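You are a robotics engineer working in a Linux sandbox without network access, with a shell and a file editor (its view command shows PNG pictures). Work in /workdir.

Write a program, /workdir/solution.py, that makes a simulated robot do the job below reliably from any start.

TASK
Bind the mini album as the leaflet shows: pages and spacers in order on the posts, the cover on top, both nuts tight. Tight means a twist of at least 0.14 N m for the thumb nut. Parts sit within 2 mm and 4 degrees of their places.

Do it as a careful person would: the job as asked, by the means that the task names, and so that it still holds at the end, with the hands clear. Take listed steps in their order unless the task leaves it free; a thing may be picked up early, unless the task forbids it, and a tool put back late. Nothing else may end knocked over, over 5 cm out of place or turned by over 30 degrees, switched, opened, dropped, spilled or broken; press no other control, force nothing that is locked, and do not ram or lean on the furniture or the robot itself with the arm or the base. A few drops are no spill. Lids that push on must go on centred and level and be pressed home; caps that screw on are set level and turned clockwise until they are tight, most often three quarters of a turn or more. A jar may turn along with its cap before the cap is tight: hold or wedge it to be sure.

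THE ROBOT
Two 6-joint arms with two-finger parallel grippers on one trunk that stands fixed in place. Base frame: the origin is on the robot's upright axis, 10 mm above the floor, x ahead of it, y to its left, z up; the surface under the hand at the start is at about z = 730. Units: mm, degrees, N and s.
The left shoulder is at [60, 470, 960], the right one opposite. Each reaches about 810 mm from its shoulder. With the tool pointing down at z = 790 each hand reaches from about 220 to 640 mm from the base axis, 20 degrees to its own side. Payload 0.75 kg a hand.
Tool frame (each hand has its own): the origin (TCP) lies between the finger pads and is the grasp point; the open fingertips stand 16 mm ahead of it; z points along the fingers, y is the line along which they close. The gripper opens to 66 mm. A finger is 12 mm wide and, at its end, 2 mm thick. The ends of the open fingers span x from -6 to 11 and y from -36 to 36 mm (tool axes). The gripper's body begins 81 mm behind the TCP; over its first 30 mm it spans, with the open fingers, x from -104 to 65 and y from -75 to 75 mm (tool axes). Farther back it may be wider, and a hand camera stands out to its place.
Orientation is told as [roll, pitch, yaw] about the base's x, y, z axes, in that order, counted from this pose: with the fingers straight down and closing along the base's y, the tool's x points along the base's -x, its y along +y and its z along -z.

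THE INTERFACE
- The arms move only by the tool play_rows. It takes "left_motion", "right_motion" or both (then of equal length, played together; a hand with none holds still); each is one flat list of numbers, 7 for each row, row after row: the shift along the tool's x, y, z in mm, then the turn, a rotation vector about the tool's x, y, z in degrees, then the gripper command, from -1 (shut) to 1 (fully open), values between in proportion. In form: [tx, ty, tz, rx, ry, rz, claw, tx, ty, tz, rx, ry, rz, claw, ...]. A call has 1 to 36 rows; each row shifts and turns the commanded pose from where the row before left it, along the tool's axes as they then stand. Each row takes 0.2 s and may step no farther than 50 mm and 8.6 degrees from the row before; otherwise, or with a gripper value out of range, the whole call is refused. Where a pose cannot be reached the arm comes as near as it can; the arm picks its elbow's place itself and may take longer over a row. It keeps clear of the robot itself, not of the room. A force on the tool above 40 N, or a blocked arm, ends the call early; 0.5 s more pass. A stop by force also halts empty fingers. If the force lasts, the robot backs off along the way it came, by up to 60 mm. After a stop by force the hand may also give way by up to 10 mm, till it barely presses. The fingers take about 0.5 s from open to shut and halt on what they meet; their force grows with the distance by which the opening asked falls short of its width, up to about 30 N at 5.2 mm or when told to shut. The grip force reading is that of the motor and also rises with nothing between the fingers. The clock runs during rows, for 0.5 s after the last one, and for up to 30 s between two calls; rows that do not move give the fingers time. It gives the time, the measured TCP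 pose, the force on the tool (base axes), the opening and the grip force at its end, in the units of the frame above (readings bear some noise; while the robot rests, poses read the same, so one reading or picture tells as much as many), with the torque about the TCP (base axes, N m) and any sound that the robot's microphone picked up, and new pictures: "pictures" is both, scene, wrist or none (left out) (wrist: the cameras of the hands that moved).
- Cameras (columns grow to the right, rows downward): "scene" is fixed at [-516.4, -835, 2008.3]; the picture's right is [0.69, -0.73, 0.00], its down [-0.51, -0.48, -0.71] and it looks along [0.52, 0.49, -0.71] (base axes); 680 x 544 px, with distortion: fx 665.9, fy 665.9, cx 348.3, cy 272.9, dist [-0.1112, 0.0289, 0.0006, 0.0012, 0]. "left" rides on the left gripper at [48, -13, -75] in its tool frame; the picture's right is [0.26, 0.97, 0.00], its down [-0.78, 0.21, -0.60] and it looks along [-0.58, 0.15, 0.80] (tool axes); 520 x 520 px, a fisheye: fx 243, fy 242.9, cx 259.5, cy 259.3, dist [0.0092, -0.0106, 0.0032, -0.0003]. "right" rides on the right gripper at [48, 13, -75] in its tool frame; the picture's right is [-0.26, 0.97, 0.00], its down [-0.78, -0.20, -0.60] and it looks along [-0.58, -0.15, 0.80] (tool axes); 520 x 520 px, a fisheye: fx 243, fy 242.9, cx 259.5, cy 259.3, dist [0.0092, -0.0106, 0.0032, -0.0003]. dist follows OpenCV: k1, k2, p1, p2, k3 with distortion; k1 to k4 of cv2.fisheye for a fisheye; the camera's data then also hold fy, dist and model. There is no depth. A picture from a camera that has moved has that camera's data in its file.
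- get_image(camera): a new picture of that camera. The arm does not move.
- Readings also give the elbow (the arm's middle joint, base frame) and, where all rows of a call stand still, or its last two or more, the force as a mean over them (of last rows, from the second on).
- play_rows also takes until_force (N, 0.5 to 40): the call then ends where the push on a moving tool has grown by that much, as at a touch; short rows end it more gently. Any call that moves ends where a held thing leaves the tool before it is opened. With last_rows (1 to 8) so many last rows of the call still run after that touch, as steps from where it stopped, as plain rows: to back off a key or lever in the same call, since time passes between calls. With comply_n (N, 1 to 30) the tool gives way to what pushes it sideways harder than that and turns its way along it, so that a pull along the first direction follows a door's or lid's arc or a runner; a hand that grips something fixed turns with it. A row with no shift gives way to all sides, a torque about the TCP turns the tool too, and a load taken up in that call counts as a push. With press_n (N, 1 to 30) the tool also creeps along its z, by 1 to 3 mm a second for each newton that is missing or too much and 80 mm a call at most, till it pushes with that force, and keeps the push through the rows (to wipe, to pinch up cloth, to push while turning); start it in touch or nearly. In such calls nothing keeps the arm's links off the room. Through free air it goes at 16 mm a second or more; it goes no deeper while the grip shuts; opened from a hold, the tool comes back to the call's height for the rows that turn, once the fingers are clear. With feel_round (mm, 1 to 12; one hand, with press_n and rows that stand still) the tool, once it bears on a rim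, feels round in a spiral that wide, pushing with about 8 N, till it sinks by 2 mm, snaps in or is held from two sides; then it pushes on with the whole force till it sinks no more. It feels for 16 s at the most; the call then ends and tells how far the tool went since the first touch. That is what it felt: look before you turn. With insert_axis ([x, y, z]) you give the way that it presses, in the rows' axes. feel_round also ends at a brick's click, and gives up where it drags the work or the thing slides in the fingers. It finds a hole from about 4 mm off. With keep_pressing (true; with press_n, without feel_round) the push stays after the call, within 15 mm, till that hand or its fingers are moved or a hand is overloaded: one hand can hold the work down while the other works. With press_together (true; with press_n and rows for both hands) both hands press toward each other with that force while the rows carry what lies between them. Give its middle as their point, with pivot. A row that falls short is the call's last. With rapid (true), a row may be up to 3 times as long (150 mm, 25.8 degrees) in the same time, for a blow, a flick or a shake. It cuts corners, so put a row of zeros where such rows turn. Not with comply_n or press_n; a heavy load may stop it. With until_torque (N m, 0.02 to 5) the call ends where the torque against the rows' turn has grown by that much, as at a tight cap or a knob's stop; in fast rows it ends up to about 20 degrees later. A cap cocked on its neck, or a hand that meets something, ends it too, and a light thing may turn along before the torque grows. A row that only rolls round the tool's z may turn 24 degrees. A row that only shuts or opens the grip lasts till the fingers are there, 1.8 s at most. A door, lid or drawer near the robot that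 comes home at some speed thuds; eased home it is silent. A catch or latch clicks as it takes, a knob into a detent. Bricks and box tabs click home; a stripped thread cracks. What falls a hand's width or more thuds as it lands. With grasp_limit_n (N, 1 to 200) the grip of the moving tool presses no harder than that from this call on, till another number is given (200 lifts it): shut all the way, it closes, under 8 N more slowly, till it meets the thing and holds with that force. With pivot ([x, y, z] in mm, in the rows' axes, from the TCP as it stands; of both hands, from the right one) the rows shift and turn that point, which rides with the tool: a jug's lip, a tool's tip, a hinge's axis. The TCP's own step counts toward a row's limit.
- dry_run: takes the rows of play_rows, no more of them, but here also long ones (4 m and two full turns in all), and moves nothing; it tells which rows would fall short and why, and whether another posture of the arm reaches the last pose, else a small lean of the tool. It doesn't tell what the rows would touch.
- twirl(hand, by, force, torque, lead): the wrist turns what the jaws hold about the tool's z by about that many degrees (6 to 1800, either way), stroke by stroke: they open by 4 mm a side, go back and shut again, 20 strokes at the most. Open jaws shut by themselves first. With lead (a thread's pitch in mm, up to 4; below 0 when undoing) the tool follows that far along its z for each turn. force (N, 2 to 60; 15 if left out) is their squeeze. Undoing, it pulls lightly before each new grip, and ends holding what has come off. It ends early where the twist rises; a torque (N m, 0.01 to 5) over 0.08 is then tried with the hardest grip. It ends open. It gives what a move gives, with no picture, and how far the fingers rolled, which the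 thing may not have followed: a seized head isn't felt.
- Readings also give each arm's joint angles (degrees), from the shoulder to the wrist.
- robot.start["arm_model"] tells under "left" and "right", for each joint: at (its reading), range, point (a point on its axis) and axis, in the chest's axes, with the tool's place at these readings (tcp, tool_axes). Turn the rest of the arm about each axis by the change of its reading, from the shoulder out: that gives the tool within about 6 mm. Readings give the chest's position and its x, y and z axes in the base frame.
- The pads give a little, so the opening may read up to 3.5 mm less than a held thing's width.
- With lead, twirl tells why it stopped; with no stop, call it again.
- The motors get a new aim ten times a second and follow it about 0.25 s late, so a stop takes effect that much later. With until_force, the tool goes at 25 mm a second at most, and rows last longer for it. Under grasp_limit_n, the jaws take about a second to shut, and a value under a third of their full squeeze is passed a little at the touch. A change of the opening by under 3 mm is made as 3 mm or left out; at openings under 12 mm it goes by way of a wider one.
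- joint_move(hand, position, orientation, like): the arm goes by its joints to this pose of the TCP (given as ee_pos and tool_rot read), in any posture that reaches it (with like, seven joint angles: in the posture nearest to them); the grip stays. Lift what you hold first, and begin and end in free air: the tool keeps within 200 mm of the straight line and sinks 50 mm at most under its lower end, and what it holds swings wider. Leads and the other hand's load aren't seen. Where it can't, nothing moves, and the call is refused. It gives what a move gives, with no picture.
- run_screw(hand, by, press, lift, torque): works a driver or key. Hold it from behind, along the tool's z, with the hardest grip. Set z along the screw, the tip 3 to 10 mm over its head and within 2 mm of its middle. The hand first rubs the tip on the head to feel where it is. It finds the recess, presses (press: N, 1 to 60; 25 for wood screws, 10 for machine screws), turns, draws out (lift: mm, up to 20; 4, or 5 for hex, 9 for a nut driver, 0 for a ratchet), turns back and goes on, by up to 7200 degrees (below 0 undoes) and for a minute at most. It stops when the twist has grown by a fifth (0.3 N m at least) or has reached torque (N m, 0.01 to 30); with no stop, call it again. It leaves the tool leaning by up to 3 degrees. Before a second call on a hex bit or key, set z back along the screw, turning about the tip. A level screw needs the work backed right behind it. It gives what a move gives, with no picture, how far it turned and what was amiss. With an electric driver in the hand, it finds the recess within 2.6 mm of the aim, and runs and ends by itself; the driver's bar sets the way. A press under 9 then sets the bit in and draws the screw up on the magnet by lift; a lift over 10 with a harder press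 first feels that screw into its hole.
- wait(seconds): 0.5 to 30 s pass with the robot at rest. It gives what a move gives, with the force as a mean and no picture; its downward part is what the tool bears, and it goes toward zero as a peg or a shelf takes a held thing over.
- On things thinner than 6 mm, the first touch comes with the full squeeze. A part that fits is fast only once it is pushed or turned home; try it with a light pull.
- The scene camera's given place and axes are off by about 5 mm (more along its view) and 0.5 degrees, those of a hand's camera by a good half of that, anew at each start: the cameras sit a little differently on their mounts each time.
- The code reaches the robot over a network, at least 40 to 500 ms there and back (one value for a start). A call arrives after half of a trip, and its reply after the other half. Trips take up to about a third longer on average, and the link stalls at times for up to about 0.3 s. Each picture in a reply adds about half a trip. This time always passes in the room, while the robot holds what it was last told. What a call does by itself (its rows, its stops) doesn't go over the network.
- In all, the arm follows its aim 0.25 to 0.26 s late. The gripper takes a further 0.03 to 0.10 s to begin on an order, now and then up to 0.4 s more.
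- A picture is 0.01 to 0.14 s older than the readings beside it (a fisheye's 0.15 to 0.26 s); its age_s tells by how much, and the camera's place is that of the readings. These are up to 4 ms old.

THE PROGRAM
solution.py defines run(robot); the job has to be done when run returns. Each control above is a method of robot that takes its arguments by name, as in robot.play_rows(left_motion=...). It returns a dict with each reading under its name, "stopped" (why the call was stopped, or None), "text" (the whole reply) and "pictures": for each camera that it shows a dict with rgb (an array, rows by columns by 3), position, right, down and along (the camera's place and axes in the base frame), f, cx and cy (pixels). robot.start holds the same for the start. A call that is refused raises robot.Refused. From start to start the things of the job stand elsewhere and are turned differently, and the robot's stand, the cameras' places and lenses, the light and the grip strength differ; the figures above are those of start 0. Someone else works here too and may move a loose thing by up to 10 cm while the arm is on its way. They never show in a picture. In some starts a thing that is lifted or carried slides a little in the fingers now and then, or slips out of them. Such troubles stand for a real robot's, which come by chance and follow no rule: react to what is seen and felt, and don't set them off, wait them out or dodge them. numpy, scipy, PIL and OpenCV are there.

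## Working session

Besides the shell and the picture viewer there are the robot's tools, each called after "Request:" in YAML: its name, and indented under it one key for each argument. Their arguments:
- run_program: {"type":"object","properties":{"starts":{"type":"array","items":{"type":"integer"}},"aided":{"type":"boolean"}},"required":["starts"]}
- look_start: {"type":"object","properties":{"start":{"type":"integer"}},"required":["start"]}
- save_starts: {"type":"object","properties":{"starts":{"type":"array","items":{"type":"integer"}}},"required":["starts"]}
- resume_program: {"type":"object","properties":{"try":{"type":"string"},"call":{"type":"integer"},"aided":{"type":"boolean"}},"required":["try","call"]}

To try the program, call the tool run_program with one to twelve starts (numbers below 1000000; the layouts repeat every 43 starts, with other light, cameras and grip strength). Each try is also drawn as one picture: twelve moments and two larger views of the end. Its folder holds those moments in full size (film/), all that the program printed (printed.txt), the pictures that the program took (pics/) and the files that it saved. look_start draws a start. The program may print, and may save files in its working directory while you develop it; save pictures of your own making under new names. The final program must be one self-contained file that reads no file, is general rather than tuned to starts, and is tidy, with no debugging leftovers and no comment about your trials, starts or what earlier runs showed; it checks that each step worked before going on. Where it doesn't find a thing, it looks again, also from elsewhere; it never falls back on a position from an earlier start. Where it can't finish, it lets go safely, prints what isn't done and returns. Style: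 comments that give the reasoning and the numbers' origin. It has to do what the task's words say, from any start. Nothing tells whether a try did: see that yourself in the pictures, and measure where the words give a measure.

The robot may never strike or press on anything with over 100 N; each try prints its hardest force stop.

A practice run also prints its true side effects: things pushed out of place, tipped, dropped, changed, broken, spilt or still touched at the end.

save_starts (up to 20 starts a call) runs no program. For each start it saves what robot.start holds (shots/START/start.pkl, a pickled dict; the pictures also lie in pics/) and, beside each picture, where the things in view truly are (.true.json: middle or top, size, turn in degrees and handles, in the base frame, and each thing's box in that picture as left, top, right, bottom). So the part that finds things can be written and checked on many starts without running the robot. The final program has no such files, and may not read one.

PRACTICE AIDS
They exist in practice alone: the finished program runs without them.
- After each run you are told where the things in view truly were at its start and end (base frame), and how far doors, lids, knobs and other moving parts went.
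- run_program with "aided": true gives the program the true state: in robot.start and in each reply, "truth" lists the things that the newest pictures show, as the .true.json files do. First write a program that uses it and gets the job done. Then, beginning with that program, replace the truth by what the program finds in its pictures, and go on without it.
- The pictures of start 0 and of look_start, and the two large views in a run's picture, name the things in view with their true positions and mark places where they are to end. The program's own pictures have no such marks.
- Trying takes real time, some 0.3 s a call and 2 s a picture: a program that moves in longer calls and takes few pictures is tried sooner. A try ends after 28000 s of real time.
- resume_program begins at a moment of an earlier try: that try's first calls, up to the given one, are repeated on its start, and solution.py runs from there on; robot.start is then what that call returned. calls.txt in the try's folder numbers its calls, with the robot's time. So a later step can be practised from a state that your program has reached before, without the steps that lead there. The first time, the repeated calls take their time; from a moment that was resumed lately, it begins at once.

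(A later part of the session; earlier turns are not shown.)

```bash
cd /workdir && wc -l src/*.py && cat src/g_job.py
```

```text
   102 src/a_geom.py
   158 src/b_kit.py
   384 src/c_vision.py
   149 src/d_nut.py
   376 src/e_arm.py
   329 src/f_bench.py
   319 src/g_job.py
   380 src/h_bind.py
   108 src/i_run.py
    67 src/z_dev.py
  2372 total


# ---------------------------------------------------------------- taking and putting down

PAD_X = -2.7                       # the pads' middle lies this far to the camera's side of the hand's axis
CORNER_X = -7.8                    # and the corner on which the fingertips of a leaning hand stand
DROP = 6.0                         # fingertips that reach below a thing keep it this far off the floor
EASY_STRETCH = 545.0               # from the shoulder; the upright hand reaches 595
FAR_STRETCH = 635.0                # and the leaning hand 735, so a nut this far out is within 10 cm of being lost
RAKE_GAP = 6.0                     # a spacer that is to push a nut comes down this far beside it
CHANCE = np.random.default_rng(0)


class Grasp:
    """A way to hold a thing.

    tip: the tip's pose in the thing's frame; width: what the fingers close on; near: how well the
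    hand has to be placed; give: how much higher it may stay where the floor is in the way;
    way_in: from how far behind and above it comes; play: how much wider the fingers open;
    strain: how many degrees of the joints' margins may be used up to reach the thing.
    """

    def __init__(self, tip, width, cost, near=1.5, give=0.0, way_in=(0, 12), play=16, strain=0.0):
        self.tip, self.width, self.cost, self.near, self.give, self.way_in = tip, width, cost, near, give, way_in
        self.gap, self.strain = min(width + play, 66), strain

    def at(self, place, ground, drop=0.0):
        """The tip's pose with the thing at a place, or as much as `drop` above it."""
        tip = place @ self.tip
        return raised(tip, np.clip(-headroom(ground, tip, self.gap, self.width + 3), 0, max(self.give, drop)))

    def before(self, tip):
        back, up = self.way_in
        return pose(*-back * unit(tip[:2, 0]), up) @ tip


def edge_grasps(part, x=0.0):
    """Grasps across a part.  In its middle, a push on both posts is balanced.

    Leaning adds reach.  Sideways it lifts one fingertip, so the other needs room below the part.
    """
    tab = 7.0 * (part.tab is not None and abs(x - part.tab) < 20)
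    return [Grasp(pose(x, -tab / 2, -2.5 - abs(tip) / 4) @ rot_z(flip) @ rot_x(tip) @ rot_y(-lean) @ pose(-PAD_X),
                  part.width + tab, lean + 4 * abs(tip) + abs(x) + 5 * (16 - play),
                  near=1.0 if tab or play < 16 else 1.5, give=3.5 + lean / 10 - abs(tip) / 4, play=play)
            for flip in (0, 180) for lean in (0, 8, 16, 24, 30) for tip in (0, -3.5, 3.5, -7, 7) for play in (16, 8)]


def tab_grasps(part):
    """Grasps on the ends of a page's tab.  The hand can lean back, so it reaches much farther."""
    if part.tab is None:
        return []
    return [Grasp(pose(part.tab, -25.5, 1) @ rot_z(90) @ rot_y(-lean) @ pose(-2), 40.0, lean, near=1.2,
                  give=2.0, way_in=(10, 8))
            for lean in (30, 36, 42, 48)]


def rake_grasps(part):
    """Grasps on a spacer's end, from which it points away from the leaning hand."""
    return [Grasp(rot_z(flip) @ pose(-64, 0, -2) @ rot_y(-lean) @ pose(-PAD_X), part.width, lean / 2, give=1.5)
            for flip in (0, 180) for lean in (15, 30, 36, 42, 48)]


def nut_grasps():
    """Grasps on a nut's head from all round it, and on its two ends for one that lies beside a wall."""
    pads = pose(-PAD_X, 0, -4.5)
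    return ([Grasp(pose(z=8.5) @ rot_z(turn) @ rot_y(-lean) @ pads, NUT_WIDTH, min(abs(lean), 45) / 2,
                   give=2.5, way_in=(0, 18), strain=2.6)
             for turn in range(0, 360, 10) for lean in range(-160, 161, 5)]
            + [Grasp(pose(z=NUT_TOP / 2) @ rot_z(turn) @ rot_x(way) @ pads, NUT_TOP, 90, give=2.5, way_in=(0, 18))
               for turn in range(0, 360, 5) for way in (90, -90)])


def turning_grasps():
    """Grasps with a nut on the hand's axis, or as near to it as the pads safely hold it."""
    return [Grasp(rot_z(turn) @ pose(1, 0, 3), NUT_WIDTH, 0, near=1.0, way_in=(0, 17)) for turn in range(0, 360, 20)]


class Handler(Bench):
    """Picking things up and putting them down."""

    def effort(self, arm, tip, relief, gap=0, width=0, strain=0):
        """The cost of a pose of the hand that shuts from `gap` to `width`: infinite if out of reach or in collision."""
        if tilt_of(tip) > 56 or headroom(relief, tip, gap, width + 3) < -0.8:
            return np.inf
        room = min(arm.room(tip), arm.room(raised(tip, lift_for(tip))) + 2)
        if room < -strain or not shuns_deck(arm, tip, gap):
            return np.inf
        cramped = max(0, -headroom(relief, tip, gap + 8))
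        askew = 60 * abs(tip[2, 1]) + 2 * max(0, tilt_of(tip) - 42)
        tried = sum(max(0, 60 - norm(apply(tip - failed, hand_points(gap)), axis=1).max()) for failed in arm.failures)
        stretched = max(0, 15 - room, 15 - 20 * room)
        return stretched + abs(arm.joints_for(tip)[5]) / 20 + 2 * min(cramped, 10) + askew + tried

    def whim(self, count=None):
        """Chance costs that grow with the setbacks, so that what keeps failing is tried another way."""
        return CHANCE.uniform(0, 15 * max(0, self.setbacks - 1), count)

    def plan(self, thing, grasps, goals, arms=None, without=()):
        """The best (arm, grasp, goal) to take a thing somewhere, or None.

        goals(arm, grasp) gives pairs of a cost and a pose of the thing, the cheapest first.
        """
        relief, ground = self.relief([thing, *without]), self.relief(self.parts + self.nuts)
        picks = [(g.cost + self.whim() + self.effort(arm, tip, relief, g.gap, g.width, g.strain), arm, g)
                 for g in grasps for tip in [g.at(thing.pose, relief)] for arm in arms or self.arms]
        least, best = np.inf, None
        for cost, arm, grasp in sorted(picks, key=lambda pick: pick[0]):
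            for extra, goal in goals(arm, grasp) if cost < least else ():
                if cost + extra >= least:
                    break
                total = cost + extra + self.effort(arm, grasp.at(goal, ground, DROP), relief, grasp.gap, grasp.width)
                if total < least:
                    least, best = total, (arm, grasp, goal)
        note('  plan', thing.name, least, best and (best[0].hand, to_six(thing.pose @ best[1].tip), to_six(best[2])))
        return best

    def pick(self, arm, thing, grasp):
        """Take a thing, looking at it twice on the way in case it has been moved."""
        arm.other.park()
        arm.grip(grasp.gap, 0)
        arm.travel(raised(grasp.before(thing.pose @ grasp.tip), 35), picture=True)
        for last in (False, True):
            if not self.locate(self.look(arm), thing):
                raise Trouble(f"the {thing.name} is not where it was")
            relief = self.relief([thing])
            tip = grasp.at(thing.pose, relief)
            if not last:
                arm.move(grasp.before(tip), step=15, picture=True)
        arm.settle(grasp.before(tip), grasp.near, above=4)
        if grasp.give and headroom(relief, tip, grasp.gap) < 0.5:      # it lies flat: the fingertips have to touch
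            arm.move(raised(tip, -1.5), step=5, free=False)
        else:
            arm.move(tip, step=5)
        arm.settle(tip, grasp.near + 0.7, 2)
        note('  at', to_six(inv(tip) @ arm.tip))
        self.close(arm, thing, grasp.width, picture=True)
        arm.held, arm.held_gap, arm.taken_at = thing, arm.gap, arm.tip
        arm.in_hand = inv(arm.tip) @ thing.pose
        self.look(arm)
        arm.move(raised(arm.tip, 25), step=12)

    def close(self, arm, thing, width, **options):
        arm.grip(0, 4, **options)
        if not width - 4 < arm.gap < width + 2:              # the pads give by up to 3.5 mm
            arm.failures.append(arm.tip)
            raise Trouble(f"the fingers did not close on the {thing.name} ({arm.gap} mm)")

    def release(self, arm, by=12):
        """Open the fingers and lift the hand clear."""
        if arm.held:
            arm.held.pose, arm.held = arm.tip @ arm.in_hand, None
        arm.grip(arm.gap + by)
        arm.move(raised(arm.tip, 15), raised(arm.tip, max(30, lift_for(arm.tip))), step=15, picture=True)

    def put(self, arm, place):
        """Lay the held thing down."""
        thing = arm.held
        arm.travel(raised(place, 25) @ inv(arm.in_hand), picture=True)
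        self.look(arm)
        tip = place @ inv(arm.in_hand)
        tip = raised(tip, np.clip(-headroom(self.relief([thing]), tip, arm.gap), 0, DROP))
        arm.move(tip, step=8, free=False)
        arm.settle(tip, 5, 2)
        self.release(arm)
        if thing in self.parts:
            thing.pose = levelled(thing.pose, place[2, 3])
            self.search(thing, [self.look(arm)])

    def handy_places(self, arm, without, half=(NUT_R, NUT_R), margin=16):
        """Some free places with their costs, those that an arm reaches best first."""
        places = self.free_places(half, margin, without)
        costs = np.maximum(arm.stretch(places) - EASY_STRETCH, 0) * 2 + abs(arm.stretch(places) - 450) / 10
        costs += np.maximum(abs(places[:, :2]) + half + 60 - MAT_HALF, 0).sum(1) / 3        # away from the rim
        costs += self.whim(len(costs))
        chosen = []
        while len(chosen) < 50 and np.isfinite(costs).any():
            k = costs.argmin()
            chosen.append((costs[k], pose(*places[k])))
            costs[norm(places - places[k], axis=1) < 25] = np.inf
        return chosen

    def carry(self, thing, plan):
        if not plan:
            raise Trouble(f"the {thing.name} is out of reach")
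        arm, grasp, place = plan
        self.pick(arm, thing, grasp)
        self.put(arm, place)

    def relay(self, part):
        """Bring a part that no hand can take straight to its place nearer, or make room for that."""
        def plan(without):
            places = {arm: self.handy_places(arm, [part, *without], part.half + [0, 5], (4, 10)) for arm in self.arms}
            return self.plan(part, grasps, lambda arm, _: places[arm], without=without)

        grasps = tab_grasps(part) + [grasp for x in (0, -42, 42, -60, 60) for grasp in edge_grasps(part, x)]
        direct = plan([])
        roomy = direct or plan(self.nuts)
        if direct:
            self.carry(part, direct)
        elif roomy:
            self.make_room(part, roomy[2][:3, 3])
        else:
            self.shove(part)

    def shove(self, part):
        """Push a part that lies too close to something for a grasp out lengthwise, with the shut fingertips."""
        relief, least, best = self.relief([part]), np.inf, None
        crowd, rim = widened(np.minimum(abs(relief), 8), 12), outline((0, 0), part.half, 0, part.colour)[:, XYZ]
        for arm, way, turn, lean in product(self.arms, (1, -1), range(0, 360, 30), (0, 15, 30)):
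            first, last = (levelled(part.pose @ pose(way * x), -MAT_THICK) @ rot_z(turn) @ rot_y(-lean)
                           @ pose(-CORNER_X if lean else -PAD_X) for x in (-95, -35))
            first, last = (raised(tip, -headroom(relief, tip, 0, 3)) for tip in (first, last))
            end = apply(part.pose, (-way * LENGTH / 2, 0, 0))
            if max(first[2, 3], last[2, 3]) + CORNER_X * first[2, 0] < end[2] + 1:
                cost = (self.effort(arm, first, relief) + self.effort(arm, last, relief) + lean / 2 + self.whim()
                        + 10 * height_at(crowd, apply(part.pose @ pose(way * 45), rim)).mean())
                if cost < least:
                    least, best = cost, (arm, first, last)
        if not best:
            raise Trouble(f"the {part.name} is out of reach")
        arm, first, last = best
        note('  shove', least, arm.hand, to_six(first), to_six(last))
        arm.other.park()
        arm.grip(0, 0)
        arm.travel(raised(first, 25), picture=True)
        self.look(arm)
        arm.move(raised(first, -1.5), raised(last, -1.5), step=4, free=False)
        note('  slid', to_six(arm.tip))
        arm.move(raised(arm.tip, 30), step=10)
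        self.release(arm, 60)
        self.search(part, [self.look(arm)])

    def make_room(self, part, place):
        """Move the nut that is most in the way of a part's place, if possible off the mat's free middle."""
        def clearance(point):
            return (abs(point - place)[:2] - part.half).max()

        nut = min(self.nuts, key=lambda n: clearance(n.middle))
        arm = min(self.arms, key=lambda a: a.stretch(nut.middle))
        self.examine(nut)
        places = [(cost + 30 * (abs(spot[:2, 3] - [0, -50]) < (130, 60)).all(), spot)
                  for cost, spot in self.handy_places(arm, [nut]) if clearance(spot[:3, 3]) > 48]
        self.shift(nut, sorted(places, key=lambda p: p[0]))

    def shift(self, nut, places):
        """Move a nut to one of some places, and stand it as near to upright as the hand can lean."""
        def goals(arm, grasp):
            stands = min((rot_y(-lean) @ inv(grasp.tip) for lean in sorted(range(-40, 46, 5), key=abs)),
                         key=lambda m: round(tilt_of(m)))
            amiss = tilt_of(stands)                         # let go within 20 degrees, it rights itself
            for cost, place in places:
                for turn in (0, -35, 35, -70, 70):
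                    goal = rot_z(arm.bearing(place[:3, 3]) + turn) @ stands
                    goal[:3, 3] = place[:3, 3] + UP * nut_height(amiss) - goal[:3, 2] * NUT_TOP / 2
                    yield cost + np.interp(amiss, (0, 20, 21, 100, 180), (0, 60, 160, 180, 500)), goal

        plan = self.plan(nut, nut_grasps(), goals)
        if plan:
            self.carry(nut, plan)
        else:
            self.rake(nut)

    def stretch(self, point):
        return min(arm.stretch(point) for arm in self.arms)

    def sweeps(self, nut, spacer):
        """Ways to push a nut nearer with the side of a spacer: (cost, first pose, last pose) of its far end."""
        relief = self.relief([nut, spacer])
        walls, floor = widened(relief, NUT_R + 2), nut.middle[2] - nut_height(tilt_of(nut.pose))
        rim = outline((-LENGTH / 2, 0), spacer.half, 0, spacer.colour, corner=0.0)[:, XYZ]
        for way in range(0, 360, 6):
            start = levelled(pose(*nut.middle) @ rot_z(way), floor)
            track = apply(start, [(x, 0, 0) for x in range(20, 71, 5)])
            track = track[np.cumsum(height_at(walls, track) > floor + 3) == 0]
            gain = self.stretch(nut.middle) - self.stretch(track[-1]) if len(track) else 0
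            if gain < 8:
                continue
            # The spacer dips toward its end, which reaches `beyond` the nut and stays `high` over the floor.
            for side, dip, beyond, high in product((90, -90), (4, 7, 10), (20, 9), (1, 5, 8)):
                ends = [start @ pose(x - NUT_R - spacer.half[1]) @ rot_z(side) @ pose(beyond, 0, high) @ rot_y(dip)
                        for x in np.linspace(-RAKE_GAP, norm(track[-1] - start[:3, 3]), 6)]
                points = np.vstack([apply(end, rim) for end in ends])
                if (points[:, 2] - height_at(relief, points)).min() > -0.5:
                    yield dip + 3 * high - beyond - gain + self.whim(), ends

    def rake(self, nut):
        """Sweep a nut that no hand can reach nearer with a spacer, and put that back."""
        least, best = np.inf, None
        for spacer in self.spacers:
            self.search(spacer)
            relief, sweeps = self.relief([spacer]), list(self.sweeps(nut, spacer))
            for arm, grasp in product(self.arms, rake_grasps(spacer)):
                cost = grasp.cost + self.effort(arm, grasp.at(spacer.pose, relief), relief, grasp.gap, grasp.width)
                lie = pose(-LENGTH / 2) @ rot_z(yaw_of(grasp.tip))
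                for total, ends in sweeps:
                    if cost + total < least:
                        total += max(self.effort(arm, end @ lie @ grasp.tip, relief, grasp.width) for end in ends)
                        if cost + total < least:
                            least, best = cost + total, (arm, spacer, grasp, ends[0] @ lie, ends[-1] @ lie)
        if not best:
            raise Trouble(f"the {nut.name} is out of reach")
        arm, spacer, grasp, first, last = best
        note('  rake', least, arm.hand, spacer.name, tilt_of(grasp.tip), to_six(first), to_six(last))
        home = spacer.pose
        self.pick(arm, spacer, grasp)
        arm.travel(raised(first, 30) @ inv(arm.in_hand), picture=True)
        self.look(arm)
        first, last = first @ inv(arm.in_hand), last @ inv(arm.in_hand)
        arm.move(raised(first, 18), step=8)
        arm.settle(raised(first, 18), 2.5, points=apply(arm.in_hand, spacer.holes), above=4)
        arm.move(first, step=5, free=False)
        note('  rake at', to_six(inv(first) @ arm.tip), to_six(arm.in_hand @ grasp.tip))
        arm.move(last, step=4, free=False)
        note('  rake to', to_six(inv(last) @ arm.tip))
        push = (last - first)[:3, 3]
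        nut.pose = pose(*push - RAKE_GAP * unit(push)) @ nut.pose
        arm.move(pose(*-RAKE_GAP * unit(push)) @ raised(last, 20), step=6, free=False)
        self.put(arm, home)
```

```bash
cd /workdir && cat src/f_bench.py
```

```text
# ---------------------------------------------------------------- what lies where

CELL = 2.0
GRID = np.stack(np.meshgrid(np.arange(-520, 520, CELL), np.arange(-400, 420, CELL)), -1)
# The robot's deck begins behind this base x and is this high (with a margin).
DECK_X, DECK_TOP = 182.0, 836.0
# Places (x toward the arm's own side, y, z) from which a hand camera overlooks the mat.
OUTLOOKS = ((200, -20, 170), (110, -90, 130), (180, 70, 140), (340, -50, 140), (40, -40, 170), (330, 80, 140))


def cells(points):
    ij = np.rint((points[..., :2] - GRID[0, 0]) / CELL).astype(np.int32)
    return np.clip(ij, 0, np.array(GRID.shape[1::-1]) - 1)


def height_at(relief, points):
    ij = cells(np.asarray(points))
    return relief[ij[..., 1], ij[..., 0]]


def widened(image, margin):
    """A map in which all that is high or marked is wider by a margin (or by one in x and one in y)."""
    size = 2 * np.ceil(np.broadcast_to(margin, 2) / CELL).astype(int) + 1
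    return cv2.dilate(image, np.ones(size[::-1], np.uint8))


def footprints(bodies, margin):
    marks = np.zeros(GRID.shape[:2], np.uint8)
    for body in bodies:
        cv2.fillConvexPoly(marks, cv2.convexHull(cells(body)), 1)
    return widened(marks, margin) > 0


def headroom(relief, tip, *gaps):
    """How far the hand could sink from a pose before it meets anything, at any of these openings."""
    points = apply(tip, np.vstack([hand_points(gap) for gap in gaps]))
    return (points[:, 2] - height_at(relief, points)).min()


def resting(relief, part, place):
    """How a part lies that is let go over a place: on the plane over all under it that is lowest in the middle."""
    x, y = np.meshgrid(*[np.arange(1 - half, half, CELL) for half in part.half])
    rows, flat = np.c_[x.ravel(), y.ravel(), np.ones(x.size)], levelled(place, 0)
    a, b, height = linprog(UP, -rows, -height_at(relief, apply(flat, rows)), bounds=(None, None)).x
    return flat @ frame(UP * height, unit(np.array([-a, -b, 1])), (0, 1, 0))


def ways_to_lie(relief, part, place):
    """The poses in which a part may lie at about a place, one of each kind."""
    poses = [resting(relief, part, place @ pose(x, y)) for x, y in ((8, 0), (-8, 0), (0, 9), (0, -9), (0, 0))]
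    poses.append(levelled(place, height_at(relief, place[:3, 3])))
    return {tuple(np.rint(m[2] * [20, 10, 0, 0.3])): m for m in poses}.values()


def shuns_deck(arm, tip, gap):
    """Whether the robot will take a pose.  It keeps off its deck by its readings, which may be 20 mm out."""
    x, _, z = apply(arm.chain(arm.joints_for(tip)), hand_points(gap)).T
    return ((x > DECK_X + 6) | (z > DECK_TOP + 8)).all()


class Bench:
    """The two arms, and all that is known of the things on the mat."""

    def __init__(self, robot):
        self.leaflet = pose(0, MAT_HALF[1] + 20, -MAT_THICK)      # till it is seen, keep off all behind the mat
        self.arms = [Arm(robot, hand, self.leaflet) for hand in ("left", "right")]
        self.arms[0].other, self.arms[1].other = self.arms[::-1]
        self.parts, self.nuts = kit_parts(), []
        self.back, self.sites = self.parts[0], []
        self.setbacks = 0                         # troubles in a row with nothing gained
        self.seats = {self.back: np.eye(4)}       # what is bound so far, and its pose on the back cover

    def calibrate(self, arm):
        """Find how the camera sits on the hand and where the mat lies; return that view."""
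        arm.other.park()
        mount = None
        for x, y, z in ((380, 150, 960), (330, 220, 1000), (430, 120, 930), (400, 260, 1020)):
            arm.move(pose(x, y * arm.side, z) @ rot_z(-90 * arm.side), picture=True)
            view = arm.picture()
            if mount is None:
                mount = fit_fingers(view, arm.camera)
                if mount is None:
                    continue
                arm.camera = view.hand = arm.camera @ from_six(mount)
            fit = find_mat(view, arm.camera @ inv(arm.tip))
            if fit.least > 0.55 and fit.count > 120:
                mat = arm.tip @ inv(arm.camera) @ fit.seen
                arm.mat, view.mat = levelled(mat, mat[2, 3]), fit.seen
                arm.learn(inv(fit.seen) @ arm.camera)
                note('mat', arm.hand, fit.share, fit.least, fit.count, to_six(mat))
                return view
        raise Trouble("the mat was not found")

    def look(self, arm):
        """A view from where the hand is.  What it holds is measured anew, then masked."""
        held = arm.held
        if held:
            if arm.gap < arm.held_gap - 5:
                raise Trouble(f"the {held.name} slipped out of the fingers")
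            held.pose = arm.tip @ arm.in_hand
        view = arm.look(corners(self.parts + self.nuts))
        if held:
            arm.in_hand = held_nut(view, arm.in_hand) if held in self.nuts else held_part(view, held, arm.in_hand)
            held.pose = arm.tip @ arm.in_hand
            view = view.masked(view.mat @ held.pose, [body * 1.03 for body in held.bodies])
        return view

    def outlooks(self, near):
        """Views of the mat from one place after another, those beside the point `near` first."""
        places = [(arm, pose(-x * arm.side, y, z)) for x, y, z in OUTLOOKS for arm in self.arms]
        for arm, place in sorted(places, key=lambda p: norm(p[1][:2, 3] + [30 * p[0].side, 0] - near[:2])):
            tips = [place @ rot_z(arm.bearing(place[:3, 3]) - 15 * arm.side) @ rot_y(-lean) for lean in (10, 30)]
            yield from self.view_from(arm, tips)

    def view_from(self, arm, tips):
        """A list with the view from the first of these poses that the hand can take, or an empty one."""
        relief = self.relief()
        for tip in tips:
            room = min(arm.room(tip), arm.room(raised(tip, lift_for(tip))))
            if room > 0 and headroom(relief, tip, 66) > 15 and shuns_deck(arm, tip, 66):
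                arm.other.park()
                arm.grip(66, 0)
                arm.travel(tip, picture=True)
                view = self.look(arm)
                return [view] if view.placed else []
        return []

    def close_views(self, point, distance, turns):
        """Views of a point from several sides, by the nearer arm."""
        arm = min(self.arms, key=lambda a: a.stretch(point))
        for turn in turns:
            yield from self.view_from(arm, [pose(*point) @ rot_z(arm.bearing(point) + share * turn * arm.side)
                                            @ rot_y(-lean) @ pose(0, 0, distance + more + lean / 2)
                                            for more in (0, 20, 40, 70) for share in (1, 0.5)
                                            for lean in (0, 15, 30, 42, -15)])

    def search_leaflet(self, views):
        """Find where the leaflet stands: the hands must keep off it, and a nut may lie at its foot."""
        views = list(views)
        for view in chain([views.pop()], self.outlooks(np.array([0, 100]))):
            views.append(view)
            foot, length = find_leaflet(views)
            note('leaflet', to_six(foot), length)
            if length > 150:
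                self.leaflet[:] = foot
                break

    # ---- loose things

    def locate(self, view, thing):
        """Whether a thing is seen about where it was; its pose is then refined."""
        if thing in self.nuts:
            found, score = shift_nut(view, view.mat, thing.pose)
            if score > 0.5:
                thing.pose = found
            return score > 0.2
        guess, bar, seen = view.mat @ thing.pose, 0.6, False
        for spread in ((4, 4, 0, 0, 0, 3), (5, 5, 3, 4, 2, 4), (4, 4, 8, 12, 4, 3)):
            fit = fit_part(view, thing, guess, spread)
            note('  locate', thing.name, fit.share, fit.least, fit.count, to_six(inv(guess) @ fit.seen))
            if fit.share > bar and fit.least > 0.5 and fit.count > 25:
                self.set_part(thing, inv(view.mat) @ fit.seen)
                guess, bar, seen = fit.seen, fit.share + 0.05, True
                if fit.share > 0.82:
                    break
        return seen

    def set_part(self, part, found):
        """Take a pose found for a part.  What it lies flat on tells its height better than a picture."""
        rest = resting(self.relief([part]), part, found)
        part.pose = rest if tilt_of(rest) < 0.1 and abs(apply(found - rest, part.holes)).max() < 1.5 else found

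    def find(self, view, part):
        """Whether a loose part is seen anywhere in a view."""
        if self.locate(view, part):
            return True
        others = [other for other in self.parts if other is not part]
        fit = find_part(view, part, others, partial(ways_to_lie, self.relief([part]), part))
        note('  find', part.name, fit.share, fit.least, fit.count, to_six(inv(view.mat) @ fit.seen))
        if fit.share > 0.7 and fit.least > 0.55 and fit.count > 35:
            self.set_part(part, inv(view.mat) @ fit.seen)
            return True
        return False

    def search(self, part, views=()):
        """Look for a part in the views at hand, from over its last place, then from elsewhere; return the view."""
        point = part.pose[:3, 3]
        for view in chain(views, self.close_views(point, 100, [-20]), self.outlooks(point)):
            if self.find(view, part):
                return view
        raise Trouble(f"the {part.name} was not found")

    def search_nuts(self, views=(), near=(0, 100)):
        """Find the loose nuts anew.  Glare can hide one in a view, so the views' scores add up."""
        self.nuts, scores, sure = self.nuts_on, {}, []
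        covered = self.parts[-1] in self.seats                  # then a nut may have been dropped on the album
        hidden = corners(self.nuts) + (self.tabs if covered else corners(self.parts))
        ground, wooden = self.relief(self.nuts + self.parts * (not covered)), self.risers + corners(self.parts)
        for view in chain(views, self.outlooks(np.array(near))):
            for middle, score in nut_spots(view.masked(view.mat, hidden), ground, wooden):
                nut = next((nut for nut in scores if norm((nut.middle - middle)[:2]) < 16), None) or Nut(middle)
                if score > scores.get(nut, 0):
                    nut.set(middle, UP)
                scores[nut] = scores.get(nut, 0) + score - 0.2
            sure = [nut for nut in sorted(scores, key=scores.get, reverse=True) if scores[nut] > 0.45]
            if len(self.nuts + sure) >= 2:
                break
        self.nuts += sure
        note('  nuts', [(nut.middle, round(scores.get(nut, 0), 2)) for nut in self.nuts])

    def examine(self, nut):
        """Find how a loose nut lies: it may be tilted, on its side or upside down."""
        views = list(self.close_views(nut.middle, 50, (45, -60, -10)))
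        middle, axis, score = fit_nut(views, nut.middle) if len(views) > 1 else (None, None, 0)
        note('  examine', len(views), middle, axis, score)
        if score < 0.55 or any(norm((other.middle - middle)[:2]) < 14 for other in self.nuts if other is not nut):
            self.search_nuts(views, nut.middle)
            raise Trouble("a nut is not where it was")
        if abs(axis[2]) > 0.97:                         # the fit is good to some 8 degrees
            axis = UP * np.sign(axis[2])
            around = height_at(self.relief([nut]), middle + box((-3, -3, 0), (3, 3, 0))) + NUT_TOP / 2
            middle[2] = around[abs(around - middle[2]).argmin()]
        nut.set(middle, axis)

    # ---- the album

    @property
    def layers(self):
        """The back cover and what is on its posts."""
        return [part for part in self.parts if part in self.seats]

    @property
    def spacers(self):
        """Those that are not bound yet."""
        return [part for part in self.parts if part.width < 20 and part not in self.seats]

    @property
    def nuts_on(self):
        return [nut for nut in self.nuts if nut in self.seats]

    @property
    def tabs(self):
        return [apply(part.pose, part.bodies[1]) for part in self.parts if part.tab is not None]

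    def covers_album(self, part):
        return (footprints(corners([part]), 0) & footprints(corners(self.layers), 0)).any()

    def set_album(self, back):
        """Shift and turn the album to where a pose of its back cover has it, seen from above."""
        back = levelled(back, 0) @ inv(levelled(self.back.pose, 0)) @ self.back.pose
        for thing, seat in self.seats.items():
            thing.pose = back @ seat

    def locate_album(self, view, anywhere=False):
        """Whether the album is seen.  Its top layer has play, so the posts have the last word."""
        top = self.layers[-1]
        seat, guess = self.seats[top], view.mat @ top.pose
        hidden = [apply(inv(seat) @ self.seats[nut], nut.bodies[0]) for nut in self.nuts_on]
        if top is not self.back:
            hidden += top.plugs
        for spread in [(4, 4, 0, 0, 0, 3), (7, 7, 1.5, 1.5, 1, 6)] + [None] * anywhere:
            if not spread:
                loose = [part for part in self.parts if part not in self.seats]
                guess = find_part(view, top, loose, lambda place: [levelled(place, top.pose[2, 3])]).seen
            fit = fit_part(view.masked(guess, hidden), top, guess, spread or (2, 2, 1, 1, 1, 1))
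            if fit.share > 0.6 and fit.least > 0.4 and fit.count > 20:
                break
        else:
            note('  album not seen', fit.share, fit.least, fit.count)
            return False
        seen = fit.seen @ inv(seat)
        if not self.nuts_on:
            seen = fit_posts(view, seen, seat[2, 3] + THICK).seen
        note('  album', fit.share, fit.least, to_six(inv(view.mat @ self.back.pose) @ seen))
        found = inv(view.mat) @ seen

        def rise(back):
            return abs(apply(found - back, self.back.bodies[0])[:, 2]).max()

        ways = ways_to_lie(self.relief(self.parts + self.nuts), self.back, found) if anywhere else [self.back.pose]
        if min(map(rise, ways)) > 4:
            return False
        self.back.pose = min(ways, key=rise)
        self.set_album(found)
        return True

    def search_album(self):
        """Look for the album and return the view that shows it."""
        point = self.layers[-1].pose[:3, 3]
        for view in chain(self.close_views(point, 70, (-30, 10)), self.outlooks(point)):
            if self.locate_album(view, anywhere=True):
                return view
        raise Trouble("the album was not found")

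    # ---- free room

    @property
    def risers(self):
        """The blocks on which the kit's layers lie, two in each slot."""
        return [apply(part.slot, box((x - 4.5, -reach, -PAD_TOP), (x + 4.5, reach, 0)))
                for part in self.parts[1:] for reach in [min(part.half[1], 22) + 0.5] for x in (-35, 35)]

    def relief(self, without=()):
        """A map of the heights of all that stands on and round the mat."""
        relief = np.full(GRID.shape[:2], -MAT_THICK, np.float32)
        bodies = [box((*-MAT_HALF, 0), (*MAT_HALF, 0)),
                  box((*PAD_MIDDLE - PAD_HALF, 0), (*PAD_MIDDLE + PAD_HALF, PAD_TOP))]
        bodies += self.risers + corners(thing for thing in self.parts + self.nuts if thing not in without)
        if self.back not in without:                             # the bare posts would slip between the hand's points
            bodies += [apply(raised(self.back.pose, POST_TOP - THICK), plug) for plug in self.back.plugs]
        for body in sorted(bodies, key=lambda b: b[:, 2].max()):
            cv2.fillConvexPoly(relief, cv2.convexHull(cells(body)), float(body[:, 2].max()))
        x, y = np.moveaxis((GRID - self.leaflet[:2, 3]) @ self.leaflet[:2, :2], -1, 0)
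        board = (y > -3) & (abs(x) < LEAFLET_HALF + 22 + y / 2)     # it is found to 3 mm, and to 20 sideways
        relief[board] = 1.1 * LEAFLET_SLOPE * (y[board] + 6) - MAT_THICK
        base = np.mean([inv(arm.from_base(np.eye(4))) for arm in self.arms], 0)
        relief[GRID @ base[0, :2] + base[0, 3] < DECK_X] = DECK_TOP - base[2, 3]
        return relief

    def free_places(self, half, margin, without):
        """Level places for a thing of this half size, with a margin for the fingers."""
        relief, ground = self.relief(without), self.relief(self.parts + self.nuts)
        ground[footprints(self.risers, 2)] = -1
        free = (widened(relief, np.add(half, margin)) < ground + 1) & (ground >= 0)
        free &= -widened(-ground, np.add(half, 8)) > ground - 1
        free &= widened(relief, 80) < 60                         # the hand's body needs room beside the deck
        return np.dstack([GRID, ground])[::2, ::2][free[::2, ::2]]
```

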